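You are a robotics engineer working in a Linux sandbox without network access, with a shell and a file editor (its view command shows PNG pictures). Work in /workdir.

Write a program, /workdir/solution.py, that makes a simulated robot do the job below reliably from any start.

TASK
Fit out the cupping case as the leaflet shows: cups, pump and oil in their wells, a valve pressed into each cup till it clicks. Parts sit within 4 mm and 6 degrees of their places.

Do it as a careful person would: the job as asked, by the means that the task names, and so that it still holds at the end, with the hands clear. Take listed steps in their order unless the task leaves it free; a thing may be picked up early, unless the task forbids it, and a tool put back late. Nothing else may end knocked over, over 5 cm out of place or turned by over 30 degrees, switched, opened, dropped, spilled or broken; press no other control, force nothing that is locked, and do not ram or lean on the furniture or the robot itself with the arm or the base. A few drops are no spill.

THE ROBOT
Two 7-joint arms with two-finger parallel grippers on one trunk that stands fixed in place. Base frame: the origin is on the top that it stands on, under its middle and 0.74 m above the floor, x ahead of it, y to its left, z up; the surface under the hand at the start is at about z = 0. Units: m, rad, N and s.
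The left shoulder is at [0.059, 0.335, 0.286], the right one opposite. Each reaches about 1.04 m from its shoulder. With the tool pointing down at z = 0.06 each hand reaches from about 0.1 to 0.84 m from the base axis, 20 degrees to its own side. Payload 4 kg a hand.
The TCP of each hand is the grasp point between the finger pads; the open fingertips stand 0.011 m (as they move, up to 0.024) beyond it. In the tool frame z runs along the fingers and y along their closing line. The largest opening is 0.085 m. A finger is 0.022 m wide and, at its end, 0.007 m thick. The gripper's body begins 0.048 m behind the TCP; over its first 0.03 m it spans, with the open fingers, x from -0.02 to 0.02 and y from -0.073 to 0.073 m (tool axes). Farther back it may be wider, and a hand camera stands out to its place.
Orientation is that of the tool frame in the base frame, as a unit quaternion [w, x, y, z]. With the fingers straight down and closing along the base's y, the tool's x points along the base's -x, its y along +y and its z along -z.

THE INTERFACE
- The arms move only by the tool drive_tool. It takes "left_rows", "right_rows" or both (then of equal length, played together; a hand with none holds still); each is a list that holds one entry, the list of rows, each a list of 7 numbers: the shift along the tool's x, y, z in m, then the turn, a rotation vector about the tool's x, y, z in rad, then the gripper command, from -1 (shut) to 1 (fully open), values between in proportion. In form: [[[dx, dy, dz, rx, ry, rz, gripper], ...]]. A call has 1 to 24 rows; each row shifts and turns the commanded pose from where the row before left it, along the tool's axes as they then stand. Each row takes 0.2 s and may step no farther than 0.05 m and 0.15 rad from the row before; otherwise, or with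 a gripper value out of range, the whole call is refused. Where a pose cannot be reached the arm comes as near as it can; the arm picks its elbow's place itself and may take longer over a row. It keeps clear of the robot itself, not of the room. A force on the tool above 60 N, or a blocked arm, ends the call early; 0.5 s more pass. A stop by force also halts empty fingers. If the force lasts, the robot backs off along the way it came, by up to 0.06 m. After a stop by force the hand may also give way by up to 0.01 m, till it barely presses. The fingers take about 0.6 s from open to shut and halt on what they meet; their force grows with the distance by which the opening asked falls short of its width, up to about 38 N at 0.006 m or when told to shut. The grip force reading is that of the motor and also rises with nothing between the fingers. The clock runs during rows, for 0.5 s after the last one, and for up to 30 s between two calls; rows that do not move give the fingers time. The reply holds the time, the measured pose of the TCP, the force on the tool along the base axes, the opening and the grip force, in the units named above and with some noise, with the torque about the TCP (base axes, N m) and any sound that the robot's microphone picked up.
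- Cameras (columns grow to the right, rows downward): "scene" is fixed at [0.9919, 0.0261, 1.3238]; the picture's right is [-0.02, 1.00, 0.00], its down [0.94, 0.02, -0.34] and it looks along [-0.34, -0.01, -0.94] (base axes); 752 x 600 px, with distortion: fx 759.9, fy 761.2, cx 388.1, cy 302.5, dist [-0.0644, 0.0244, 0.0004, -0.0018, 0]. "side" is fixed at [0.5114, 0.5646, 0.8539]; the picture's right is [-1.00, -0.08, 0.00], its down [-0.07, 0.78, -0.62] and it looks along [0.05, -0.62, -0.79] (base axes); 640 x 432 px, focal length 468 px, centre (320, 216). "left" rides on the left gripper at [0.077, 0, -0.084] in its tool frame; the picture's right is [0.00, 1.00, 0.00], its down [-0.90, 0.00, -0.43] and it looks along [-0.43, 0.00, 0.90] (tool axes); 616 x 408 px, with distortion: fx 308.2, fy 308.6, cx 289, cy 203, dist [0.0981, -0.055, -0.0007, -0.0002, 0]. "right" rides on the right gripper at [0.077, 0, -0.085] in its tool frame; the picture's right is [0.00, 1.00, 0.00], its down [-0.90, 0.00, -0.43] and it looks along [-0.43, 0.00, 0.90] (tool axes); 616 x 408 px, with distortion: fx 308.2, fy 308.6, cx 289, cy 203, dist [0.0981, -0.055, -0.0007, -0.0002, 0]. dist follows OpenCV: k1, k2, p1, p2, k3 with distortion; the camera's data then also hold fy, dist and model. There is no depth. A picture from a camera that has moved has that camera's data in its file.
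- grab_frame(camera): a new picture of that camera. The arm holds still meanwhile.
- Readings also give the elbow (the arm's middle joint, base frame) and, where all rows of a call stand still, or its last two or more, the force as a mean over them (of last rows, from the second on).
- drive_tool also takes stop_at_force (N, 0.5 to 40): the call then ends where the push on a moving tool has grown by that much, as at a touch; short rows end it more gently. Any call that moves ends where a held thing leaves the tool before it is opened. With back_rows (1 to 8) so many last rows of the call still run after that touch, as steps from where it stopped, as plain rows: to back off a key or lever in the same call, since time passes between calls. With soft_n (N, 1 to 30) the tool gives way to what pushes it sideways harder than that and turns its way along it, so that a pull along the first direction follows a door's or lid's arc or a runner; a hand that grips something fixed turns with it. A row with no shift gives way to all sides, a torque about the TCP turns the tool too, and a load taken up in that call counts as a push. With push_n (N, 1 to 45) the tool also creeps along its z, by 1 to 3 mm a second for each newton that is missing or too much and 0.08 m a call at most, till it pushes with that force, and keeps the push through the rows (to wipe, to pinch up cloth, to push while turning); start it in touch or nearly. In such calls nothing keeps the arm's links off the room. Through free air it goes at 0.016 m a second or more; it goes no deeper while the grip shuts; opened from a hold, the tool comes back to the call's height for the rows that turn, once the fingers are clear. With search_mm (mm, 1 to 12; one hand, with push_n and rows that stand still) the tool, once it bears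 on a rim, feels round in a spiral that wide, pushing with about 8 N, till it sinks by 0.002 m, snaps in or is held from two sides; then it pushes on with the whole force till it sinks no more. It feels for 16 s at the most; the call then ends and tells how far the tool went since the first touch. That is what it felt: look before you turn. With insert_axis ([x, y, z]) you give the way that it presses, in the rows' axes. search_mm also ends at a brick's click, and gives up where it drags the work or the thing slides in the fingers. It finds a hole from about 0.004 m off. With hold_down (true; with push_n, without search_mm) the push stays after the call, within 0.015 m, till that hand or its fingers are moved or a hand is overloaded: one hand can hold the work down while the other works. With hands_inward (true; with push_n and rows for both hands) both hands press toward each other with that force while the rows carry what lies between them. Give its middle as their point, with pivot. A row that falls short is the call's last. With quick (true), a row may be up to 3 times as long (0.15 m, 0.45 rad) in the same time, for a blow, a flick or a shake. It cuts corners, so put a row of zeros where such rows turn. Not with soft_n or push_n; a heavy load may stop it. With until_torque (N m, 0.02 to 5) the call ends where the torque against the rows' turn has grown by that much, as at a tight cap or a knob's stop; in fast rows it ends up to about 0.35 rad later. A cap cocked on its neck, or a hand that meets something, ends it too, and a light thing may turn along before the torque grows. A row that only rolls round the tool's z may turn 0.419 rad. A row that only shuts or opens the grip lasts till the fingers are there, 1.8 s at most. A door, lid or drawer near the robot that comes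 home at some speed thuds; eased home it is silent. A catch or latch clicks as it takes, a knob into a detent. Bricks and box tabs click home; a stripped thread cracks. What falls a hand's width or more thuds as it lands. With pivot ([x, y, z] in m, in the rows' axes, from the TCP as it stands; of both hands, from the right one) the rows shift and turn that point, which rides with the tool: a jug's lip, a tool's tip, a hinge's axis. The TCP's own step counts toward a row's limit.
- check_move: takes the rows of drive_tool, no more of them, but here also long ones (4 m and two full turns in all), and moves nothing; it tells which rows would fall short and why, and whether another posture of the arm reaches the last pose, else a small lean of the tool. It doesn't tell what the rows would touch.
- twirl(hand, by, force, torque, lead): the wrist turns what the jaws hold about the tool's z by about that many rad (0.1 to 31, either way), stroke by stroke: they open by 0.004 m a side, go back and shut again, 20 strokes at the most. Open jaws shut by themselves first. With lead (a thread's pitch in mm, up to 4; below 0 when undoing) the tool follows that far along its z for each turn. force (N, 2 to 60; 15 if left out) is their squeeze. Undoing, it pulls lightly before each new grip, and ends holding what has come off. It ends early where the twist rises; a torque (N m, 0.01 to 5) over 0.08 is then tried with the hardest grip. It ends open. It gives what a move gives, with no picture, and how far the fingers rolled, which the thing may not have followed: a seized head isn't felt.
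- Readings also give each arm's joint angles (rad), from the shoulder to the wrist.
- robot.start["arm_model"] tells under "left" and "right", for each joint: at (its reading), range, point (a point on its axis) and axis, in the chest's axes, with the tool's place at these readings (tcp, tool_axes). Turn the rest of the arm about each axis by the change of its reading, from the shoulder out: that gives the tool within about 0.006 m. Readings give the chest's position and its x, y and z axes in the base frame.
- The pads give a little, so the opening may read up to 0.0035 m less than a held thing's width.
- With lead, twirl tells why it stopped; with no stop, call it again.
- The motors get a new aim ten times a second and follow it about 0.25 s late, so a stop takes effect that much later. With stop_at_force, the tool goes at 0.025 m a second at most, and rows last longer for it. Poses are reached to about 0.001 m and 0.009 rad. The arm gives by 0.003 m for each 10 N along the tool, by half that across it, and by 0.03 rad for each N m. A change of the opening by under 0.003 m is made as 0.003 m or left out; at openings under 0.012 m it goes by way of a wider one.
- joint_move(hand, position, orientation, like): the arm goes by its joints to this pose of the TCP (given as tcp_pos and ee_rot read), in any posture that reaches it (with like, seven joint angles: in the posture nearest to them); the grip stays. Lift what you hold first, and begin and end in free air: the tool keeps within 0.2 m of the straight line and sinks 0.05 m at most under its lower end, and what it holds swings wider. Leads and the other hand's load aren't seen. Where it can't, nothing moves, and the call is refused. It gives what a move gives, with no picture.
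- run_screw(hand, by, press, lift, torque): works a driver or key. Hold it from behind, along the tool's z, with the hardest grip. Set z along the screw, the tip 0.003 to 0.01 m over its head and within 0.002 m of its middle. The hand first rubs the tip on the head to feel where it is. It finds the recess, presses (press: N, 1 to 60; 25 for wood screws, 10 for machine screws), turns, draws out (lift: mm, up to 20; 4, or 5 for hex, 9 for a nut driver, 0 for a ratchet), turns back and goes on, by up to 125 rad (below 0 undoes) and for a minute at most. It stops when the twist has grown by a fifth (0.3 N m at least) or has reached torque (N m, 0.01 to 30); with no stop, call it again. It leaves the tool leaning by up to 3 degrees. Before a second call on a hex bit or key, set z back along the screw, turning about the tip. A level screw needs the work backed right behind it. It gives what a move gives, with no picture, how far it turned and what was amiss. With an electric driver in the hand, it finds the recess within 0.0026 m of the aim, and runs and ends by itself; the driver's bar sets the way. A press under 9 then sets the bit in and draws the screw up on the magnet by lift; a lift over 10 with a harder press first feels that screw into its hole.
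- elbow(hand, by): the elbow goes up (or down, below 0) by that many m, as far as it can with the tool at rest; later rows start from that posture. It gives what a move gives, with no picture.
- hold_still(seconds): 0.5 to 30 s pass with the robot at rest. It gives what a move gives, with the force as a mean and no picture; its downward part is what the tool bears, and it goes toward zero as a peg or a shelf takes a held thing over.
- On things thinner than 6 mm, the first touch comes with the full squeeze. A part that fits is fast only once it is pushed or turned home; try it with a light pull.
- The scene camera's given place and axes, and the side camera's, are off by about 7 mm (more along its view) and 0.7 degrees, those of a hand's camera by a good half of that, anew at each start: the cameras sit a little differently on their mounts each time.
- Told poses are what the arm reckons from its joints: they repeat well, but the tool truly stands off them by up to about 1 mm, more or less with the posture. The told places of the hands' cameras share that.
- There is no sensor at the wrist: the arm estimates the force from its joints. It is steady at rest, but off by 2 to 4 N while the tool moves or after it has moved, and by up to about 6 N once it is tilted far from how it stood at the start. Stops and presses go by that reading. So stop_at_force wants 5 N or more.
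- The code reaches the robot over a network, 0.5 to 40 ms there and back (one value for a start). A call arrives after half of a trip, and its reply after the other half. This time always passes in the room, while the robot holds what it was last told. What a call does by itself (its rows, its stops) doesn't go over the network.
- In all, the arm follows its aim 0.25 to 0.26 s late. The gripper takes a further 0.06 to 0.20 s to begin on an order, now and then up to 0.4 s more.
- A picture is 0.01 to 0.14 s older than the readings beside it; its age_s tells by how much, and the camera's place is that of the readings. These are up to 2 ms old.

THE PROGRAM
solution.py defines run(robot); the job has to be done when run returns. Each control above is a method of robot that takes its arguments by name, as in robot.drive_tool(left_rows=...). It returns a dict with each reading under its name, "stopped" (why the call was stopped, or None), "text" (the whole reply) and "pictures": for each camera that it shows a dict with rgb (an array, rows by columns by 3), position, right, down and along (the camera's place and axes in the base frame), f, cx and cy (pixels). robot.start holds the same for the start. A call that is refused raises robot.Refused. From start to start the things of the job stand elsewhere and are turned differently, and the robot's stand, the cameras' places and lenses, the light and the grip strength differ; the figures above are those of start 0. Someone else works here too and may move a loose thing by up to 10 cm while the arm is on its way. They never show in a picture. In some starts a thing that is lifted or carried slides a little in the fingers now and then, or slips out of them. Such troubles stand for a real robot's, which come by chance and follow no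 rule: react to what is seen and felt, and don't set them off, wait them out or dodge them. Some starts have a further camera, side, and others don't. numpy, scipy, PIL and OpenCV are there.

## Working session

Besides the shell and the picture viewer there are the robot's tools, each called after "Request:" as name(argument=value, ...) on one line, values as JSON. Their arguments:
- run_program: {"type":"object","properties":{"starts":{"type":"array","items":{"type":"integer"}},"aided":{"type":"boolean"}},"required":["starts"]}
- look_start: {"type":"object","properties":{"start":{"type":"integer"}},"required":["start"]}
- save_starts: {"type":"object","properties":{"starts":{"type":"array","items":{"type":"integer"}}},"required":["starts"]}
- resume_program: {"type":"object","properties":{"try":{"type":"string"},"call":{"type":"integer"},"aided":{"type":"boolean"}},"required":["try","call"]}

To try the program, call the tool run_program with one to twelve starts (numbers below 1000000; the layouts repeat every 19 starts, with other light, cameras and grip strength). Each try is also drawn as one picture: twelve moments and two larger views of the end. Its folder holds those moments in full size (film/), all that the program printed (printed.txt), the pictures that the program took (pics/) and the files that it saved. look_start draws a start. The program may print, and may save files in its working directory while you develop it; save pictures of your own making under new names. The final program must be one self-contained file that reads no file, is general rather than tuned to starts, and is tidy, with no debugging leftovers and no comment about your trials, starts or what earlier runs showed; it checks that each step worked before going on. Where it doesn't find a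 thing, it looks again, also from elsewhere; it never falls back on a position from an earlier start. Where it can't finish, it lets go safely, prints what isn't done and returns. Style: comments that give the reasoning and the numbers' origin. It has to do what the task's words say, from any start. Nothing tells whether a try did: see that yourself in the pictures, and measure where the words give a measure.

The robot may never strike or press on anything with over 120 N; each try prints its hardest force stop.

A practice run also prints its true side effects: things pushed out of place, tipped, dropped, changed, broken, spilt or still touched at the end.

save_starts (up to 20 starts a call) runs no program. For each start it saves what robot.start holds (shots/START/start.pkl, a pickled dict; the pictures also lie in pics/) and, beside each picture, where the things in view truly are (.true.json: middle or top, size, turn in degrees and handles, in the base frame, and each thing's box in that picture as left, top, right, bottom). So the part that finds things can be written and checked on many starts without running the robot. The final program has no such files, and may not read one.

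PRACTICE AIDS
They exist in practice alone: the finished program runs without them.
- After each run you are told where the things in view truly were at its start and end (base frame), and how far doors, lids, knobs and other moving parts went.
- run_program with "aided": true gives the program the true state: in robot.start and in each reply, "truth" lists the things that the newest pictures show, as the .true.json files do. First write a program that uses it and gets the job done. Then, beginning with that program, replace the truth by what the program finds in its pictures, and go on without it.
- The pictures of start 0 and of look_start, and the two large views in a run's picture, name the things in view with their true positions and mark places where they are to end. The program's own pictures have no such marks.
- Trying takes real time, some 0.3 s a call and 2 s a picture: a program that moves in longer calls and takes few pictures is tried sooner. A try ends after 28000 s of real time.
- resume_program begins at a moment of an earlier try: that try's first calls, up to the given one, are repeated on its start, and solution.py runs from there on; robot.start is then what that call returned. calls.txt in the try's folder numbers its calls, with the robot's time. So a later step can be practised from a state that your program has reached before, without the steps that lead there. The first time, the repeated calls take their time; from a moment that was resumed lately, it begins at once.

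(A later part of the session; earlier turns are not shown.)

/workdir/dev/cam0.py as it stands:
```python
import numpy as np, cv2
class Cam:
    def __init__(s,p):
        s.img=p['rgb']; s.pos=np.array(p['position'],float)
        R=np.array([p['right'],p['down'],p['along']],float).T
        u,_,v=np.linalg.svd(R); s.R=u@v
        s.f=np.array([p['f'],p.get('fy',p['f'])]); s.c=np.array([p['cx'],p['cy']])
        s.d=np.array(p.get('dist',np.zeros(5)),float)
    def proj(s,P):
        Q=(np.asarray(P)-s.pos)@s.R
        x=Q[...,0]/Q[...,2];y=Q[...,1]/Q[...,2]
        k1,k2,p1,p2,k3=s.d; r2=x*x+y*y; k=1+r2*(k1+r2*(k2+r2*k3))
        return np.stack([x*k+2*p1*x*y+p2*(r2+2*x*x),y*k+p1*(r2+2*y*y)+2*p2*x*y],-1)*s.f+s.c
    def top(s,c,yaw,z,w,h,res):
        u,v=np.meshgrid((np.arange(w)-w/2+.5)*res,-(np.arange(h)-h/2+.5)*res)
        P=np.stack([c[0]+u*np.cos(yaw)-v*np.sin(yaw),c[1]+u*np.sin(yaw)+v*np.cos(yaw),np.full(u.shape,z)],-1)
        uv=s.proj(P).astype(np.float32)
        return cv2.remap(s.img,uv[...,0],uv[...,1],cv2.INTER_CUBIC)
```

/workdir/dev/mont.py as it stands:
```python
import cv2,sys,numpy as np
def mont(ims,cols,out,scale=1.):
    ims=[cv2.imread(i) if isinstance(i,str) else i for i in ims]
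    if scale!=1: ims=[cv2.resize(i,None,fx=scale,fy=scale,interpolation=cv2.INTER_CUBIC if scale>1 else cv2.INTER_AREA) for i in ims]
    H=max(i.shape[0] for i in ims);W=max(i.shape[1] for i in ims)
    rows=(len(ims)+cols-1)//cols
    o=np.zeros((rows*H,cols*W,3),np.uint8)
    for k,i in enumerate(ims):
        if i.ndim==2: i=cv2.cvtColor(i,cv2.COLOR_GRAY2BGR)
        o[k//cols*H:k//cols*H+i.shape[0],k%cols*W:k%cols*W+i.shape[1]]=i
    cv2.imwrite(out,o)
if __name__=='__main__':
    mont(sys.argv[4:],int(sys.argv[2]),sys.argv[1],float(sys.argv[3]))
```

```bash
cd /workdir; cat src/50_arm.py src/60_plan.py
```

```text
# ----------------------------------------------------------------------------------------------
# The arms
# ----------------------------------------------------------------------------------------------

class Trouble(Exception):
    """A step did not go as planned."""


class Stance:
    """A pose of the tool with a level closing line. The heading is that of the camera's side and
    is not wrapped, so it tells which way round the wrist is wound; pitch raises that side."""

    def __init__(self, pos, heading, pitch=0.0):
        self.pos, self.heading, self.pitch = np.array(pos, float), heading, pitch

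    @property
    def pose(self):
        x = np.cos(self.pitch) * level(self.heading) + np.sin(self.pitch) * UP
        y = level(self.heading - np.pi / 2)
        return Pose(self.pos, np.column_stack([x, y, np.cross(x, y)]))

    def shifted(self, shift):
        return Stance(self.pos + shift, self.heading, self.pitch)

    def at_height(self, z):
        return self.shifted((z - self.pos[2]) * UP)

    def toward(self, other, share):
        return Stance(self.pos + share * (other.pos - self.pos),
                      self.heading + share * (other.heading - self.heading),
                      self.pitch + share * (other.pitch - self.pitch))


def box_points(low, high, step):
    """Points on the faces of a box."""
    axes = [np.linspace(a, b, int(np.ceil((b - a) / step)) + 1) for a, b in zip(low, high)]
    points = np.stack(np.meshgrid(*axes), -1).reshape(-1, 3)
    return points[((points == low) | (points == high)).any(1)]


# Palm and wrist, the camera's bracket and the boxes on either side, in the tool's frame.
HAND_BODY = np.vstack([box_points(low, high, 0.015) for low, high in (
    ((-0.020, -0.045, -0.078), (0.020, 0.045, -0.048)), ((-0.046, -0.046, -0.300), (0.046, 0.046, -0.078)),
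    ((0.046, -0.030, -0.115), (0.100, 0.030, -0.066)), ((-0.072, -0.030, -0.125), (-0.046, 0.030, -0.068)),
    ((0.046, -0.048, -0.210), (0.090, 0.048, -0.130)))])


def hand_points(opening):
    """Points on the hand in the tool's frame. A finger thickens from its tip to its knuckle."""
    gap, tip = opening / 2, finger_tip(opening)
    stations = (0.0, 0.018, 0.045, 0.058, 0.085)
    outer = (gap + 0.0075, gap + 0.014, gap + 0.032, max(gap + 0.032, 0.05), max(gap + 0.032, 0.062))
    half_width = (0.011, 0.0135, 0.0195, 0.0195, 0.0195)
    back, across, out = (a.ravel() for a in np.meshgrid(
        np.linspace(0, 0.085, 18), np.linspace(-1, 1, 5), np.linspace(0, 1, 4)))
    finger = np.c_[across * np.interp(back, stations, half_width),
                   gap + out * (np.interp(back, stations, outer) - gap), tip - back]
    return np.vstack([finger, finger * (1, -1, 1), HAND_BODY])


class Arm:
    UPPER, FORE, HAND = 0.4208, 0.3143, 0.309  # shoulder to elbow to wrist to TCP (arm model)
    WIDEST = 0.085
    STEP, TWIST = 0.035, 0.135                 # per row, safely inside the limits of drive_tool
    TOUCH = 6.0                                # N; the force reading alone wanders by up to 4

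    def __init__(self, robot, name):
        self.robot, self.name = robot, name
        self.side = 1 if name == "left" else -1
        joints = robot.start["arm_model"][name]["point"]
        self.shoulder = robot.start["chest position"] + np.array([*joints[0][:2], joints[1][2]])
        self.mount = np.zeros(6)
        self.asked = self.WIDEST
        self.load = None    # the Part in the fingers, in the tool's frame
        self.sounds = []
        self.read(robot.start)
        self.adopt()

    def read(self, reply):
        w, x, y, z = reply[self.name + "_ee_rot"]
        self.pose = Pose(reply[self.name + "_tcp_pos"], Rotation.from_quat((x, y, z, w)).as_matrix())
        self.force = np.array(reply[self.name + "_force"])
        self.opening = reply[self.name + "_opening"]
        self.grip_force = reply[self.name + "_grasp_force"]
        self.joints = reply[self.name + "_joint angles"]
        self.elbow = np.array(reply[self.name + "_elbow"])
        if reply.get("heard"):
            self.sounds.append(str(reply["heard"]))

    def adopt(self):
        """Count further rows from the measured pose. (Rows chain from the commanded one, which
        the robot doesn't tell; so it is kept here.)"""
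        self.command = self.pose
        wound = self.azimuth(self.pose.pos) - self.side * self.joints[6]
        heading = wound + wrap(bearing(self.pose.rot[:, 1]) + np.pi / 2 - wound)
        self.stance = Stance(self.pose.pos, heading, np.arcsin(self.pose.rot[2, 0]))

    def azimuth(self, pos):
        return bearing(pos - self.shoulder)

    def strain(self, stance):
        """0 for an easy stance, rising toward the joints' limits, infinite close to them.
        The elbow is taken to stand straight up, as it must to clear the leaflet."""
        pose = stance.pose
        reach = pose.pos - self.HAND * pose.axis - self.shoulder
        length, azimuth = np.linalg.norm(reach), bearing(reach)
        if not 0.258 < length < 0.69:   # the elbow folds to 0.243 and stretches to 0.735
            return np.inf
        lift = np.arcsin(reach[2] / length) + np.arccos(
            (self.UPPER ** 2 + length ** 2 - self.FORE ** 2) / (2 * self.UPPER * length))
        forearm = unit(reach - self.UPPER * (np.cos(lift) * level(azimuth) + np.sin(lift) * UP))
        hinge = unit(np.cross(forearm, pose.axis))
        bend = np.arccos(forearm @ pose.axis)
        roll = np.arccos(np.clip(hinge @ level(azimuth + np.pi / 2), -1, 1))
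        wound = stance.heading - azimuth
        twist = wound + wrap(np.arctan2(np.cross(hinge, pose.rot[:, 1]) @ pose.axis, -hinge @ pose.rot[:, 1]) - wound)
        # Each measure with the value from which it counts and the one that it may not reach.
        shares = [(value - easy) / (limit - easy) for value, easy, limit in (
            (length, 0.62, 0.69), (length, 0.30, 0.258), (bend, 1.7, 1.98), (bend, 0.4, 0.15),
            (roll, 0.5, 1.3), (abs(twist), 1.2, 2.6), (abs(azimuth), 1.6, 2.0))]
        return np.inf if max(shares) >= 1 else float(np.sum(np.maximum(shares, 0) ** 2))

    def drive(self, rows, **options):
        """Play up to 24 rows; tell whether they ran to their end."""
        grip = float(np.clip(2 * self.asked / self.WIDEST - 1, -1, 1))
        reply = self.robot.drive_tool(**{self.name + "_rows": [[[*map(float, row), grip] for row in rows]]}, **options)
        self.read(reply)
        return not reply["stopped"] and not any("out of reach" in key for key in reply)

    def follow(self, stances, step=STEP, **options):
        """Go through these stances in straight lines; tell whether the tool got to the last."""
        way, last = [], self.stance
        for stance in stances:
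            count = int(np.ceil(max(np.linalg.norm(stance.pos - last.pos) / step, 1e-6,
                                    np.hypot(stance.heading - last.heading, stance.pitch - last.pitch) / self.TWIST)))
            way += [last.toward(stance, (k + 1) / count) for k in range(count)]
            last = stance
        for first in range(0, len(way), 24):
            batch = way[first:first + 24]
            poses = [self.command] + [stance.pose for stance in batch]
            steps = [a.inverse() @ b for a, b in zip(poses, poses[1:])]
            if not self.drive([[*s.pos, *Rotation.from_matrix(s.rot).as_rotvec()] for s in steps], **options):
                self.adopt()
                return False
            self.command, self.stance = poses[-1], batch[-1]
        return True

    def move(self, *stances, step=STEP):
        """A move through free air, on which nothing should happen."""
        arrived = self.follow(stances, step)
        if self.load and not self.holding():
            raise Trouble(f"the {self.load.kind.name} slipped from the fingers")
        if not arrived:
            raise Trouble(f"the {self.name} arm was stopped on its way")

    def settle(self, stance, within=0.0004):
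        """Go to a stance and take out the millimetre by which the arm tends to miss it."""
        self.move(stance)
        for _ in range(3):
            if np.linalg.norm(self.pose.pos - stance.pos) < within:
                break
            self.adopt()
            self.move(stance)

    def feel(self, stance, step=0.005):
        """Go slowly toward a stance and stop at a touch; tell whether there was one."""
        return not self.follow([stance], step, stop_at_force=self.TOUCH)

    def grip(self, opening):
        self.asked = float(np.clip(opening, 0, self.WIDEST))
        self.drive([np.zeros(6)] * 2)

    def holding(self):
        """Empty fingers close to the opening asked; a part keeps them near its own width."""
        kind = self.load.kind
        return abs(self.opening - 2 * kind.radius) < 0.0035 and self.opening > self.asked + 0.4 * kind.squeeze

    def look(self):
        picture = self.robot.grab_frame(camera=self.name)["pictures"][self.name]
        return View(picture, self.pose, self.opening, self.mount)

    def rest(self):
        """Out to its own side and high, where it hides nothing and is in nobody's way."""
        azimuth = 0.55 * self.side
        return Stance(self.shoulder * (1, 1, 0) + 0.40 * level(azimuth) + 0.38 * UP, azimuth)

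    def unfold(self):
        """From the start posture, which may have the shoulder flipped over and the wrist wound up,
        go to rest with the elbow straight up. A joint move may sink by 0.05 m, so it begins well
        above the leaflet."""
        rest = self.rest()
        self.follow([self.stance.at_height(rest.pos[2])])
        x, y, z, w = Rotation.from_matrix(rest.pose.rot).as_quat()
        try:
            self.read(self.robot.joint_move(hand=self.name, position=rest.pos.tolist(), orientation=[w, x, y, z],
                                            like=[-0.55, 0.2, 0.0, 1.45, 0.0, 1.5, 0.0]))
            self.adopt()
        except self.robot.Refused:
            self.move(rest)
            self.read(self.robot.elbow(hand=self.name, by=0.2))
# ----------------------------------------------------------------------------------------------
# Choosing how to hold a part and which way to carry it
# ----------------------------------------------------------------------------------------------

# Heights of the TCP at which the fingertips clear the tallest part, a valve on its cup, and at
# which they clear the leaflet.
LOOK_HEIGHT, HIGH = 0.125, 0.32


class Room:
    """What the hands have to keep clear of."""

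    def __init__(self, arms):
        self.case = self.leaflet = None
        self.loose = []     # Parts outside the case, in the base frame
        self.placed = {}    # for each filled seat the Part in it, in the case's frame
        # The posts under the two shoulders and the one under the robot's middle.
        self.posts = [arm.shoulder for arm in arms] + [np.array([0.0, 0.0, 1.0])]

    def in_case(self, part):
        return Part(part.kind, self.case @ part.pose)

    def parts(self):
        return self.loose + [self.in_case(part) for part in self.placed.values()]

    def clearance(self, points, parts, with_case=True):
        """The least distance of these points from anything. The leaflet's place is known less
        well than the rest, so it gets 1 cm more room."""
        low = points[points[:, 2] < 0.13]
        gaps = [0.05, leaflet_gaps(self.leaflet, points).min() - 0.01]
        gaps += [corner_gap(np.hypot(*(points - post)[:, :2].T) - 0.05, points[:, 2] - post[2] - 0.05).min()
                 for post in self.posts if apart(post, points[0]) < 0.3]
        if len(low):
            gaps += [part.gaps(low).min() for part in parts if apart(part.pose.pos, low[0]) < 0.22]
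            if with_case:
                gaps.append(case_gaps(self.case, low).min())
        return min(gaps)

    def route(self, arm, goal):
        """Stances that lead round the shoulder to the goal, no higher than it takes to be clear."""
        start = arm.stance
        body = hand_points(max(arm.opening, arm.asked))
        if arm.load:
            body = np.vstack([body, arm.load.pose.apply(np.vstack(skin(arm.load.kind.shape, 12) + [np.zeros(3)]))])
        ends = [(apart(s.pos, arm.shoulder), arm.azimuth(s.pos), s.pos[2], s.heading, s.pitch) for s in (start, goal)]
        count = int(max(apart(start.pos, goal.pos) / 0.03, abs(goal.heading - start.heading) / 0.13)) + 2
        parts = self.parts()
        for floor in np.arange(min(start.pos[2], goal.pos[2]), 0.385, 0.01):
            way = [Stance(arm.shoulder + radius * level(azimuth), heading, pitch).at_height(max(z, floor))
                   for radius, azimuth, z, heading, pitch in np.linspace(*ends, count)]
            if all(self.clearance(stance.pose.apply(body), parts) > 0.01 for stance in way):
                return way + [goal]
        raise Trouble(f"there is no clear way for the {arm.name} arm")

    def vantage(self, arm, point, height, twist=0.0):
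        """A stance from which the arm's camera looks at a point, as nearly over it as can be."""
        body, parts = hand_points(arm.WIDEST), self.parts()
        shifts = grid(*[np.linspace(-0.18, 0.18, 13)] * 2, [0.0])
        for shift in shifts[np.argsort(np.linalg.norm(shifts, axis=1))]:
            stance = Stance(point + shift, arm.azimuth(point + shift) + twist).at_height(height)
            if arm.strain(stance) < 0.8 and (height >= HIGH or self.clearance(stance.pose.apply(body), parts) > 0.02):
                return stance
        return None


class Grip:
    """A way to hold a part: with which arm and pitch, and for the pump how far off its middle and
    which way round."""
    ROOM = 0.007    # between each open finger and the part
    EASE = 0.003    # by how much each finger lets go

    def __init__(self, arm, kind, pitch, offset=0.0, flipped=False):
        self.arm, self.kind, self.pitch, self.offset, self.flipped = arm, kind, pitch, offset, flipped

    def headings(self, pose):
        """The headings at which a part at this pose can be held so."""
        azimuth = self.arm.azimuth(pose.pos)
        if self.kind is PUMP:
            return [azimuth + wrap(bearing(pose.axis) + np.pi * self.flipped - azimuth)]
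        return azimuth + np.linspace(-2.4, 2.4, 25)

    def stance(self, pose, heading):
        """The tool's stance round a part at this pose. Pitched, the fingertips' low corner keeps
        its height and the part is taken nearer to it, so that the pads cover as much of it."""
        stance = Stance(pose.pos, heading, self.pitch)
        toward_low = min(0.005, 0.012 * abs(self.pitch))
        on_tips = np.array([-np.sign(self.pitch) * toward_low, 0.0, finger_tip(2 * self.kind.radius)])
        height = self.kind.tips + (0.011 - toward_low) * abs(np.sin(self.pitch))
        return stance.shifted(height * UP + self.offset * pose.axis - stance.pose.rot @ on_tips)

    def best(self, room, pose, parts, placing, usual=None):
        """The cheapest stance round a part at this pose, and its cost."""
        body = hand_points(2 * (self.kind.radius + (self.EASE if placing else self.ROOM)))
        parts = [part for part in parts if apart(part.pose.pos, pose.pos) > 0.008]  # not a valve's own cup
        options = []
        for heading in self.headings(pose):
            stance = self.stance(pose, heading)
            strain = max(self.arm.strain(stance), self.arm.strain(stance.at_height(LOOK_HEIGHT)))
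            options.append((strain + (0 if usual is None else 0.1 * abs(heading - usual)), stance))
        least, chosen = np.inf, None
        for cost, stance in sorted(options, key=lambda option: option[0]):
            if cost >= least:
                break
            gap = room.clearance(stance.pose.apply(body), parts, with_case=not placing)
            cost += 4 * max(0, 1 - gap / 0.014) ** 2 if gap > 0.001 else np.inf
            if cost < least:
                least, chosen = cost, stance
        return least, chosen


def grips(arms, kind):
    """The ways to hold a kind of part, each with its cost, plain ones first."""
    if kind is PUMP:
        ways = [(3 * abs(pitch) + 20 * abs(offset), Grip(arm, kind, pitch, offset, flipped))
                for arm in arms for pitch in (0.0, 0.13, -0.13) for offset in (0.0, 0.012, -0.012, -0.025)
                for flipped in (False, True)]
    else:
        ways = [(3 * abs(pitch), Grip(arm, kind, pitch))
                for arm in arms for pitch in (0.0, 0.12, 0.24, 0.36, -0.12, -0.24, -0.36, -0.46)]
    return sorted(ways, key=lambda way: way[0])


def choose_grip(room, arms, busy, part, goal):
    """The grip that best suits both taking the part and setting it down at the goal, and the
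    stance for taking it. Changing arms costs a little, so that one arm does a run of parts."""
    others = [other for other in room.parts() if other is not part]
    least, chosen = np.inf, None
    for cost, grip in grips(arms, part.kind):
        cost += 0.5 * (grip.arm is not busy)
        if cost < least:
            taking, stance = grip.best(room, part.pose, others, False)
            if cost + taking < least:
                cost += taking + grip.best(room, goal, others, True)[0]
                if cost < least:
                    least, chosen = cost, (grip, stance)
    if chosen is None:
        raise Trouble(f"no arm can take the {part.kind.name} to its place")
    return chosen
```

```bash
cd /workdir; cat src/70_job.py dev/aided.py dev/hook.py dev/resume.py dev/build.py
```

```text
# ----------------------------------------------------------------------------------------------
# The job
# ----------------------------------------------------------------------------------------------

class Job:
    def __init__(self, robot):
        self.robot = robot
        self.arms = [Arm(robot, "right"), Arm(robot, "left")]
        self.room = Room(self.arms)
        self.busy = None    # the one arm that is away from its rest

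    def use(self, arm):
        if self.busy not in (None, arm):
            self.busy.move(*self.room.route(self.busy, self.busy.rest()))
        self.busy = arm

    def scene(self):
        self.use(None)
        return View(self.robot.grab_frame(camera="scene")["pictures"]["scene"])

    def look_from(self, arm, stance):
        self.use(arm)
        if arm.asked < arm.WIDEST:
            arm.grip(arm.WIDEST)
        arm.move(*self.room.route(arm, stance))
        return arm.look()

    def prepare(self):
        room = self.room
        for arm in self.arms:
            arm.unfold()
        scene = self.scene()
        room.case, _ = find_case(scene)
        room.leaflet, sure = find_leaflet(scene)
        note("scene leaflet", sure, room.leaflet.pos)
        for arm in self.arms[::-1]:
            self.use(arm)
            arm.move(room.vantage(arm, room.case.pos, HIGH))
            views = [arm.look()]
            leaflet, surer = find_leaflet(views[0])
            note("hand leaflet", surer, leaflet.pos)
            if surer > min(sure, 0.7):
                room.leaflet, sure = leaflet, surer
            if leaflet_gaps(room.leaflet, room.case.apply([seat.pose.pos for seat in SEATS])).min() < 0.01:
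                raise Trouble("the leaflet stands over the case")
            for height, twist in ((0.2, -1.6), (0.13, -0.5), (0.2, 0.5), (0.15, 1.6)):
                views.append(self.look_from(arm, room.vantage(arm, room.case.pos, height, twist)))
            arm.mount, room.case = calibrate(views, room.case)
        self.update(scene)

    def update(self, view):
        update_parts(self.room, view)

    def survey(self):
        self.update(self.scene())

    def take(self, seat):
        room, kind = self.room, seat.kind
        for _ in range(4):
            if not any(part.kind is kind for part in room.loose):
                self.survey()
            choice = [part for part in room.loose if part.kind is kind]
            if not choice:
                raise Trouble(f"no {kind.name} is to be seen")
            part = min(choice, key=lambda part: apart(part.pose.pos, room.case.pos))
            grip, stance = choose_grip(room, self.arms, self.busy, part, room.case @ seat.pose)
            arm = grip.arm
            tag("look")
            view = self.look_from(arm, stance.at_height(LOOK_HEIGHT))
            self.update(view)
            seen = [other for other in room.loose if other.kind is kind and apart(other.pose.pos, part.pose.pos) < 0.03]
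            if seen:
                part = min(seen, key=lambda other: apart(other.pose.pos, part.pose.pos))
                stance = grip.best(room, part.pose, room.parts(), False, arm.stance.heading)[1]
                if stance:
                    break
            note("MOVED before look")
        else:
            raise Trouble(f"the {kind.name} is not where it was seen")
        note("grip", arm.name, grip.pitch, grip.offset, "twist", stance.heading - arm.azimuth(stance.pos))
        arm.grip(2 * (kind.radius + grip.ROOM))
        height = kind.radius if kind is PUMP else kind.top
        above = stance.shifted((height - kind.tips + 0.006) * UP)
        arm.move(above.at_height(max(LOOK_HEIGHT, above.pos[2])))
        arm.settle(above, 0.001)
        if arm.feel(stance):
            raise Trouble(f"the fingers met something on their way down to the {kind.name}")
        tag("around")
        pose = fit_part([view, arm.look()], part)
        if pose is None or apart(pose.pos, part.pose.pos) > 0.006:
            raise Trouble(f"the {kind.name} is not between the fingers")
        part.pose = pose
        arm.settle(grip.stance(pose, stance.heading), 0.0008)
        arm.grip(2 * kind.radius - kind.squeeze)
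        held = arm.pose.inverse() @ pose
        held.pos[1] = 0.0
        arm.load = Part(kind, held)
        room.loose.remove(part)
        note("gripped", arm.opening, arm.grip_force)
        if not arm.holding():
            raise Trouble(f"the fingers did not close on the {kind.name}")
        tag("gripped")
        arm.look()
        arm.move(arm.stance.shifted(0.03 * UP), step=0.015)
        return grip

    def aim(self, arm, goal, heading):
        """The stance that brings the held part to the goal, however it lies in the fingers."""
        held = arm.load.pose
        x, _, z = held.axis
        pitch = np.arctan(z / x) if arm.load.kind is PUMP else np.arctan2(x, -z)
        stance = Stance(goal.pos, heading, pitch)
        return stance.shifted(-stance.pose.rot @ held.pos)

    def put(self, grip, seat):
        room, arm, kind = self.room, grip.arm, seat.kind
        rise = STEM if kind is VALVE else FOAM_TOP - WELL_FLOOR
        for _ in range(3):
            goal = room.case @ seat.pose
            stance = grip.best(room, goal, room.parts(), True, arm.stance.heading)[1]
            if stance is None:
                raise Trouble(f"the {kind.name}'s place is out of reach")
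            arm.move(*room.route(arm, self.aim(arm, goal, stance.heading).shifted((rise + 0.012) * UP)))
            tag("over")
            view = arm.look()
            arm.load.pose = fit_held(view, arm.load)
            room.case = fit_case(view, room, arm.load)
            if apart((room.case @ seat.pose).pos, goal.pos) < 0.006:
                break
            note("CASE MOVED")
        goal = room.case @ seat.pose
        if kind is VALVE:
            cup = room.in_case(room.placed[SEATS[SEATS.index(seat) - 6]])
            goal = Pose(fit_part([view], cup).apply((0, 0, cup.kind.top - STEM)))
        target = self.aim(arm, goal, grip.headings(goal)[0] if kind is PUMP else stance.heading)
        arm.settle(target.shifted((rise + 0.003) * UP))
        tag("near")
        arm.look()
        if kind is VALVE:
            self.press(arm, target)
        else:
            # The pump is let go where the fingertips reach the foam.
            last = 0.0035 if kind is PUMP else -0.0015
            touched = arm.feel(target.shifted(last * UP), 0.003)
            note("lowered", touched, (arm.pose.pos - target.pos) * 1e3, arm.force)
            if arm.pose.pos[2] - target.pos[2] > max(last, 0) + 0.003:
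                raise Trouble(f"the {kind.name} did not go into its well")
        arm.load = None
        arm.grip(2 * (kind.radius + grip.EASE))
        arm.move(arm.stance.at_height(max(LOOK_HEIGHT, arm.stance.pos[2] + 0.03)), step=0.02)
        room.placed[seat] = Part(kind, seat.pose)
        arm.grip(arm.WIDEST)
        tag("placed")
        arm.look()
        check_placed(room, seat)

    def press(self, arm, target):
        arm.sounds.clear()
        idle = arm.force[2]
        log = []
        for _ in range(16):
            drift = (target.pos - arm.pose.pos) * (1, 1, 0)
            arm.follow([arm.stance.shifted(0.5 * drift - 0.003 * UP)], 0.002)
            log.append("%.1f/%.0f" % ((arm.pose.pos[2] - target.pos[2]) * 1e3, arm.force[2] - idle))
            if arm.sounds or arm.force[2] - idle > 36 or arm.pose.pos[2] < target.pos[2] - 0.004:
                break
        note("press", " ".join(log), arm.sounds, (arm.pose.pos - target.pos) * 1e3)
        arm.follow([arm.stance.shifted(arm.pose.pos - arm.stance.pos)], 0.01)

    def recover(self):
        arm = self.busy
        if arm:
            arm.load = None
            tag("trouble")
            arm.look()
            arm.follow([arm.stance.at_height(max(LOOK_HEIGHT, arm.stance.pos[2]))])
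            arm.grip(arm.WIDEST)
            arm.look()
        self.survey()

    def run(self):
        self.prepare()
        for seat in SEATS:
            for _ in range(2):
                try:
                    note("==", SEATS.index(seat), seat.kind.name)
                    self.put(self.take(seat), seat)
                    break
                except Trouble as trouble:
                    note("TROUBLE", trouble)
                    self.recover()
        self.scene()


def run(robot):
    try:
        Job(robot).run()
    except Trouble as trouble:
        print("Not done:", trouble)

# ---- aided stand-ins ----
_KN = {'large': LARGE, 'medium': MEDIUM, 'small': SMALL, 'cup valve': VALVE, 'oil': OIL, 'pump': PUMP}
def _tpart(t):
    for k, K in _KN.items():
        if k in t['name']:
            p = Part(K, Pose.along(t['centre'], level(np.radians(t['yaw']))) if K is PUMP else Pose([*t['centre'][:2], t['centre'][2] - K.top / 2])); p.t = t
            return p
def _tparts(view): return [p for p in map(_tpart, view.truth) if p]
def _tcase(view, old):
    for t in view.truth:
        if 'case' in t['name']: return Pose.flat(*t['centre'][:2], np.radians(t['yaw']))
    return old
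def calibrate(views, case): return np.zeros(6), _tcase(views[-1], case)
def fit_case(view, room, load): return _tcase(view, room.case)
def update_parts(room, view):
    found = [p for p in _tparts(view) if case_gaps(room.case, p.pose.pos[None] * (1, 1, 0))[0] > 0 and (p.kind is PUMP or p.t['tilt'] < 20)]
    for p in _tparts(view):
        if p.t['tilt'] > 8: note("   TILTED", p.t)
    keep = [p for p in room.loose if not view.sees(p.pose.pos[None] + 0.02 * UP)[0] and not any(apart(p.pose.pos, q.pose.pos) < 0.01 for q in found)]
    for p in found:
        if room.loose and not any(apart(p.pose.pos, q.pose.pos) < 0.003 for q in room.loose): note("   NEW", p.kind.name, p.pose.pos)
    room.loose = keep + found
def _near(view, kind, pos):
    c = [p for p in _tparts(view) if p.kind is kind]
    return min(c, key=lambda p: np.linalg.norm(p.pose.pos - pos)) if c else None
def fit_part(views, part):
    p = _near(views[-1], part.kind, part.pose.pos)
    return p.pose if p else part.pose
def fit_held(view, load):
    was = view.tool @ load.pose
    p = _near(view, load.kind, was.pos)
    if p is None or np.linalg.norm(p.pose.pos - was.pos) > 0.03:
        note("held: no truth"); return load.pose
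    d = view.tool.local(p.pose.pos) - load.pose.pos
    note("held", "SLID" if np.linalg.norm(d) > 0.0022 or (p.t['tilt'] > 2 and load.kind is not PUMP) else "", d * 1e3, "tilt", p.t['tilt'], p.t['foot_top_z'])
    return Pose(load.pose.pos + d, load.pose.rot)
def check_placed(room, seat):
    class V: truth = _S["truth"]
    case = _tcase(V, room.case); goal = case @ seat.pose
    p = _near(V, seat.kind, goal.pos)
    if p is None: note("placed: no truth"); return
    d = (p.pose.pos - goal.pos) * 1e3
    note("placed", "BAD" if np.abs(d).max() > 2.2 else "", d, "tilt", p.t['tilt'], p.t['yaw'], "case", case.pos[:2])

# ---- dev hook ----
import pickle, sys, time, traceback
_LOG, _CALLS, _S = [], [], dict(tag="", job=None, truth=None, clock=0.0, n=0, seen={})
np.set_printoptions(suppress=True, precision=3, linewidth=200)
def tag(t): _S["tag"] = t
def note(*a):
    print("[%d %.0f]" % (_S["n"], _S["clock"]), *[round(float(x), 4) if isinstance(x, (float, np.floating)) else x for x in a], file=_S["out"]); _S["out"].flush()
class _Spy:
    def __init__(self, robot): self._r = robot; self.start = robot.start; self.Refused = robot.Refused
    def __getattr__(self, name):
        def call(**k):
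            r = getattr(self._r, name)(**k)
            _S["n"] += 1; _S["clock"] = r.get("clock", _S["clock"]); _S["truth"] = r.get("truth")
            ex = {a: b for a, b in r.items() if not a.startswith(("left_", "right_", "chest")) and a not in ("text", "stopped", "clock", "truth", "pictures", "taken") and "joints allow" not in a}
            if ex and not all("changed by as much" in str(b) or a == "heard" and b == "snap" for a, b in ex.items()): note("   reply", ex)
            if name != "grab_frame":
                _CALLS.append(dict(n=_S["n"], name=name, k=k, r={a: b for a, b in r.items() if a not in ("text", "pictures")}))
            else:
                job = _S["job"]; cam = k["camera"]; arm = {a.name: a for a in job.arms}.get(cam); room = job.room
                pr = lambda p: (p.kind.name, p.pose.pos.copy(), p.pose.rot.copy())
                _LOG.append(dict(n=_S["n"], tag=_S["tag"], cam=cam, pic={a: b for a, b in r["pictures"][cam].items() if a != "rgb"}, truth=r.get("truth"),
                                 p=arm and arm.pose.pos.copy(), R=arm and arm.pose.rot.copy(), w=arm and arm.opening, mount=arm and arm.mount.copy(),
                                 load=arm and arm.load and pr(arm.load), placed={SEATS.index(s): pr(p) for s, p in room.placed.items()},
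                                 loose=[pr(p) for p in room.loose], case=room.case and (room.case.pos, room.case.rot), leaflet=room.leaflet and (room.leaflet.pos, room.leaflet.rot)))
            return r
        return call
_init = Job.__init__
def _init2(self, robot): _S["job"] = self; _init(self, robot)
Job.__init__ = _init2
_vinit = View.__init__
def _vinit2(self, *a, **k): _vinit(self, *a, **k); self.truth = _S["truth"]
View.__init__ = _vinit2
_run = run
def run(robot):
    _S["out"] = open("out.txt", "w"); t0 = time.time()
    try: _run(_Spy(robot))
    except Exception:
        traceback.print_exc(file=_S["out"]); print("CRASH")
    note("END real %.0f s, cpu %.0f s" % (time.time() - t0, time.process_time()))
    pickle.dump(_LOG, open("log.pkl", "wb")); pickle.dump(_CALLS, open("calls.pkl", "wb"))

# ---- resume from an earlier try: RES = (folder, call, first seat) ----
_KINDS = {k.name: k for k in (*CUPS, VALVE, OIL, PUMP)}
def _restore(job):
    L = pickle.load(open('/workdir/runs/%s/log.pkl' % RES[0], 'rb')); e = [e for e in L if e['n'] <= RES[1]][-1]
    mk = lambda t: Part(_KINDS[t[0]], Pose(t[1], t[2])); room = job.room
    room.case, room.leaflet = Pose(*e['case']), Pose(*e['leaflet'])
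    room.loose = [mk(t) for t in e['loose']]; room.placed = {SEATS[i]: mk(t) for i, t in e['placed'].items()}
    for arm in job.arms:
        arm.mount = [x for x in L if x['cam'] == arm.name and x['n'] <= RES[1] + 60][-1]['mount'] if arm.name == e['cam'] else [x for x in L if x['cam'] == arm.name][-1]['mount']
        arm.asked = arm.opening if arm.opening < 0.084 else arm.WIDEST
        if apart(arm.pose.pos, arm.rest().pos) > 0.02: job.busy = arm
    _S['n'] = RES[1]
_ainit = Arm.__init__
def _ainit2(self, robot, name):
    if name + '_tcp_pos' not in robot.start or 'arm_model' not in robot.start:
        C = [c for c in pickle.load(open('/workdir/runs/%s/calls.pkl' % RES[0], 'rb')) if c['n'] <= RES[1]]
        s0 = pickle.load(open('/workdir/shots/0/start.pkl', 'rb'))
        robot.start = {'arm_model': s0['arm_model'], 'chest position': s0['chest position'], **C[-1]['r'], **robot.start}
    _ainit(self, robot, name)
Arm.__init__ = _ainit2
Job.prepare = _restore
import sys,glob,re
mode=sys.argv[1]
src="\n\n".join(open(f).read().rstrip()+"\n" for f in sorted(glob.glob('/workdir/src/*.py')))
if mode=='final':
    src="".join(l for l in src.splitlines(True) if not re.match(r'\s*(note|tag)\(',l))
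else:
    src+=open('/workdir/dev/hook.py').read()
    for f in sys.argv[2:]: src+=open(f'/workdir/dev/{f}.py').read()
compile(src,'solution.py','exec')
open('/workdir/solution.py','w').write(src);print(len(src.splitlines()),'lines')
```

```bash
cd /workdir; cat dev/xp.py; echo ------; cat dev/press.py; echo -----; cat dev/lib.py; echo -----; cat dev/casefit.py; echo
```

```text
RES = ('009_start0', 176, 6)
def _pos(arm):
    arm.stance = Stance(arm.pose.pos, arm.stance.heading, arm.stance.pitch); arm.command = Pose(arm.pose.pos, arm.command.rot)
def _jrun(self):
    self.prepare(); arm = self.busy; rng = np.random.default_rng(0)
    base = arm.stance.at_height(0.15); arm.move(base)
    for step in (0.002, 0.003, 0.005, 0.008):
        E = []
        for k in range(5):
            t = base.shifted(np.r_[rng.uniform(-.01, .01, 2), 0]); arm.move(t.shifted(np.r_[rng.uniform(-.0015, .0015, 2), 0])); e = []
            for j in (1, 2, 3):
                _pos(arm); g = t.shifted(-j * step * UP); arm.move(g); e.append((arm.pose.pos - g.pos) * 1e3)
            E.append(np.concatenate(e))
        note('step', step, '\n', np.array(E).round(1))
    # knob grip
    part = min([p for p in self.room.loose if p.kind is VALVE], key=lambda p: apart(p.pose.pos, self.room.case.pos))
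    st = Stance(part.pose.pos, arm.azimuth(part.pose.pos)).at_height(0.125); self.look_from(arm, st); arm.grip(0.02)
    for z in (0.0235, 0.0215, 0.020):
        arm.move(st.at_height(0.06)); _pos(arm); arm.move(st.at_height(0.005 + z + 0.0242)); arm.grip(0.0); note('tips', arm.pose.pos[2] - .0292, arm.opening, arm.grip_force, arm.force)
        tag('knob'); arm.look(); arm.grip(0.02)
    arm.move(st.at_height(0.06)); arm.move(st.at_height(0.005 + 0.0225 + 0.0242)); arm.grip(0.0)
    for k in range(10):
        arm.move(arm.stance.shifted(-0.003 * UP)); t = min([t for t in _S['truth'] if 'cup valve' in t['name']], key=lambda t: apart(t['centre'], arm.pose.pos))
        note('push', arm.pose.pos[2] - .0292, arm.opening, arm.force, t['centre'], t['tilt'])
    arm.move(st.at_height(0.07)); arm.look()
Job.run = _jrun
------
import pickle,sys,numpy as np
from scipy.spatial.transform import Rotation as Rot
np.set_printoptions(suppress=True,precision=1,linewidth=200,sign=' ')
C=pickle.load(open(sys.argv[1]+'/calls.pkl','rb'))
for rng in sys.argv[2:]:
    a,b=map(int,rng.split('-'));p0=None;print('--',rng)
    for c in C:
        if a<=c['n']<=b:
            r=c['r'];n='left' if 'left_rows' in c['k'] else 'right';p=np.array(r[n+'_tcp_pos']);q=r[n+'_ee_rot'];R=Rot.from_quat([*q[1:],q[0]]).as_matrix()
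            near=lambda key:min([t for t in r['truth'] if key in t['name']],key=lambda t:np.hypot(*(np.array(t['centre'])-p)[:2]))
            v,u=near('cup valve'),near('vacuum')
            if p0 is None: p0=np.array(u['centre'])*[1,1,0];R0=R;A=np.array([R[:,0]*[1,1,0]/np.hypot(*R[:2,0]),R[:,1],[0,0,1]])
            print(c['n'],'tcp',A@(p-p0)*1e3,'rot',Rot.from_matrix(R0.T@R).as_rotvec()*1e3,'F',A@r[n+'_force'],'w',r[n+'_opening'],'valve',A@(v['centre']-p0)*1e3,v['tilt'],'cup',(A@(u['centre']-p0)*1e3),u['tilt'],r.get('heard',''))
-----
import glob,sys,pickle
sys.path.insert(0,'/workdir/dev')
from mont import mont
note=tag=lambda *a:None
for _f in sorted(glob.glob('/workdir/src/*.py')): exec(compile(open(_f).read(),_f,'exec'))
np.set_printoptions(suppress=True,linewidth=160,precision=4)
def load(d): return pickle.load(open(d+'/log.pkl','rb'))
def mkview(e,mount=np.zeros(6)):
    if e['cam'] in('left','right'): return View(e['pic'],Pose(e['p'],e['R']),e['w'],mount)
    return View(e['pic'])
def draw(view,pts,im=None,k=3,col=(0,0,255)):
    if im is None: im=cv2.resize(view.rgb[...,::-1].astype(np.uint8),None,fx=k,fy=k,interpolation=cv2.INTER_CUBIC)
    for u in view.project(pts): cv2.circle(im,(int(round((u[0]+.5)*k-.5)),int(round((u[1]+.5)*k-.5))),0 if k<3 else 1,col,-1)
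    return im
def crop(view,im,p,r,k=3):
    u=(view.project(np.array(p))*k).astype(int);pad=cv2.copyMakeBorder(im,r,r,r,r,0)
    u=np.clip(u,0,[im.shape[1],im.shape[0]])
    return pad[u[1]:u[1]+2*r,u[0]:u[0]+2*r]
sys.path.insert(0,'/workdir');from tab import truth
KN={'large':LARGE,'medium':MEDIUM,'small':SMALL,'cup valve':VALVE,'oil':OIL,'pump':PUMP}
def tpart(t):
    for k,K in KN.items():
        if k in t['name']:
            p=Part(K,Pose.along(t['centre'],level(np.radians(t['yaw']))) if K is PUMP else Pose([*t['centre'][:2],t['foot_top_z'][0]]));p.t=t
            return p
def tget(T,key):
    for t in T:
        if key in t['name']: return Pose.flat(*t['centre'][:2],np.radians(t['yaw']-(90 if key=='leaflet' else 0)))
def start(s): return pickle.load(open(f'/workdir/shots/{s}/start.pkl','rb'))
def sview(d,cam):
    if cam in('left','right'):
        w,x,y,z=d[cam+'_ee_rot'];return View(d['pictures'][cam],Pose(d[cam+'_tcp_pos'],Rotation.from_quat((x,y,z,w)).as_matrix()),d[cam+'_opening'])
    return View(d['pictures'][cam])
-----
import sys; sys.path.insert(0,'/workdir/dev')
import numpy as np, cv2, pickle, glob
from scipy.spatial.transform import Rotation as Rot
from scipy.optimize import least_squares
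from cam0 import Cam
import copy
def rz(a): c,s=np.cos(a),np.sin(a); return np.array([[c,-s,0],[s,c,0],[0,0,1]])
def corrected(e,m):
    c=Cam(e['pic']); R=e['R']
    c.pos=c.pos+R@m[:3]; c.R=Rot.from_rotvec(R@m[3:]).as_matrix()@c.R
    return c
G0=np.array([-.094,.0665,.0274, -.094,-.0075,.0274, -.016,.0665,.0229, -.016,-.0075,.0229, .056,.0665,.0184, .056,-.0075,.0184, .112,.0295,.0164, -.025,-.0735,.0764,.0144, .022,.006])
def pts(G,camloc):
    # returns 3D pts (case frame), outward normals, kind (0 far rim,1 near rim,2 floor), wall height seen
    zt,zb=G[-2:];P=[];N=[];I=[]
    for i in range(7):
        a=np.linspace(0,2*np.pi,48,endpoint=False);n=np.c_[np.cos(a),np.sin(a)]
        P.append(G[3*i:3*i+2]+G[3*i+2]*n);N.append(n);I+= [i]*48
    cx,cy,a,b=G[21:25]
    for n,m,k in (((0,1),(1,0),30),((0,-1),(1,0),30),((1,0),(0,1),6),((-1,0),(0,1),6)):
        t=np.linspace(-.8,.8,k)[:,None];P.append([cx,cy]+(np.array(n)+t*np.array(m))*[a,b]);N.append(np.tile(n,(k,1)));I+=[7]*k
    P=np.vstack(P);N=np.vstack(N).astype(float)
    return np.vstack([np.c_[P,np.full(len(P),zt)],np.c_[P,np.full(len(P),zb)]]),np.vstack([N,N]),np.array(I+I)
def samp(img,uv): 
    uv=uv.astype(np.float32);return cv2.remap(img,uv[...,0],uv[...,1],cv2.INTER_CUBIC,borderMode=cv2.BORDER_REPLICATE)
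def measure(c,G,pose,rng):
    P,N,I=pts(G,None);n=len(P)//2
    Rw=rz(pose[2]);W=P@Rw.T+[pose[0],pose[1],0];Nw=np.c_[N,np.zeros(len(N))]@Rw.T
    Tw=np.cross([0,0,1],Nw)
    u=c.proj(W);t=c.proj(W+1e-4*Tw)-u;t/=np.linalg.norm(t,axis=1)[:,None];nn=np.c_[t[:,1],-t[:,0]]
    nn*=np.sign(((c.proj(W+1e-4*Nw)-u)*nn).sum(1))[:,None]
    wall=((u[:n]-u[n:])*nn[:n]).sum(1); wall=np.r_[wall,wall]
    kind=np.r_[np.where(wall[:n]>0,0,1),np.full(n,2)]
    ok=np.where(kind==1,wall<-1.0,wall>3)
    H,Wd=c.img.shape[:2];ok&=(u[:,0]>8)&(u[:,0]<Wd-8)&(u[:,1]>8)&(u[:,1]<H-8)
    ok&=~((u[:,1]>245)&((u[:,0]<185)|(u[:,0]>380)))
    s=np.arange(-rng-1,rng+1.01,0.25)
    f=c.img.astype(np.float32)
    prof=sum(samp(f,u[:,None]+s[None,:,None]*nn[:,None]+k*t[:,None]) for k in(-1,0,1))/3
    g=prof[:,6:]-prof[:,:-6];sc=s[3:-3]
    lum=g.mean(2)
    sco=np.where((kind==0)[:,None],lum,np.where((kind==2)[:,None],-lum,np.linalg.norm(g,axis=2)/1.7))
    j=np.clip(sco.argmax(1),1,len(sc)-2);r=np.arange(len(j))
    a,b,d=sco[r,j-1],sco[r,j],sco[r,j+1];off=sc[j]+0.25*np.clip(0.5*(a-d)/np.minimum(a-2*b+d,-1e-6),-1,1)
    ok&=(b>6)&(np.abs(off)<rng)
    return ok,u+off[:,None]*nn,nn,kind,b,I
if __name__=='__main__':
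    sets=[]
    for d in sorted(glob.glob('runs/006*')):
        L=pickle.load(open(d+'/log.pkl','rb'));case=[t for t in L[0]['truth'] if 'case' in t['name']][0]
        for h in('left','right'):
            sets.append(dict(v=[e for e in L if e['cam']==h and e['tag']=='case'],x=np.r_[np.zeros(6),case['centre'][:2],np.radians(case['yaw'])],name=d+h))
    G=G0.copy();bias=np.zeros(3)
    for it,rng in enumerate((10,7,5,4,4,3,2.5,2,2,2)):
        for S in sets:
            S['m']=[measure(corrected(e,S['x'][:6]),G,S['x'][6:],rng) for e in S['v']]
        def res(S,x,G,bias):
            P=pts(G,None)[0]@rz(x[8]).T+[x[6],x[7],0]
            return np.concatenate([((corrected(e,x[:6]).proj(P[m[0]])-m[1][m[0]])*m[2][m[0]]).sum(1)+bias[m[3][m[0]]] for e,m in zip(S['v'],S['m'])])
        if it<4:
            for S in sets:
                S['x']=least_squares(lambda x:np.r_[res(S,x,G,bias),x[:3]/.004,x[3:6]/.01],S['x'],loss='cauchy',f_scale=rng/6,x_scale=1e-3).x
        else:
            def full(z):
                G=z[:27];b=z[27:30];out=[res(S,z[30+9*i:39+9*i],G,b) for i,S in enumerate(sets)]
                # gauge: first-column positions and top height
                return np.concatenate(out+[[(G[0]+.094)*3e3,(G[1]-.0665)*3e3,(G[13]-.0665)*3e3,(G[25]-.022)*3e3]])
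            z=least_squares(full,np.r_[G,bias,np.concatenate([S['x'] for S in sets])],loss='cauchy',f_scale=.3,x_scale=1e-3,max_nfev=10).x
            G=z[:27];bias=z[27:30]
            for i,S in enumerate(sets):S['x']=z[30+9*i:39+9*i]
    np.set_printoptions(suppress=True,linewidth=150)
    print((G[:21].reshape(7,3)*1e3).round(2),(G[21:]*1e3).round(2),bias)
    for S in sets:
        r=res(S,S['x'],G,bias);print(S['name'],(S['x'][:8]*1e3).round(1),np.degrees(S['x'][8]).round(2),np.median(abs(r)).round(2),len(r))
        out=[]
        for e,m in zip(S['v'],S['m']):
            S1=dict(v=[e],m=[m]);o=least_squares(lambda p:res(S1,np.r_[S['x'][:6],p],G,bias),S['x'][6:],loss='cauchy',f_scale=.3,x_scale=1e-3)
            out.append((*((o.x-S['x'][6:])[:2]*1e3).round(2),np.median(abs(o.fun)).round(2)))
        print('   ',np.array(out).tolist())
```

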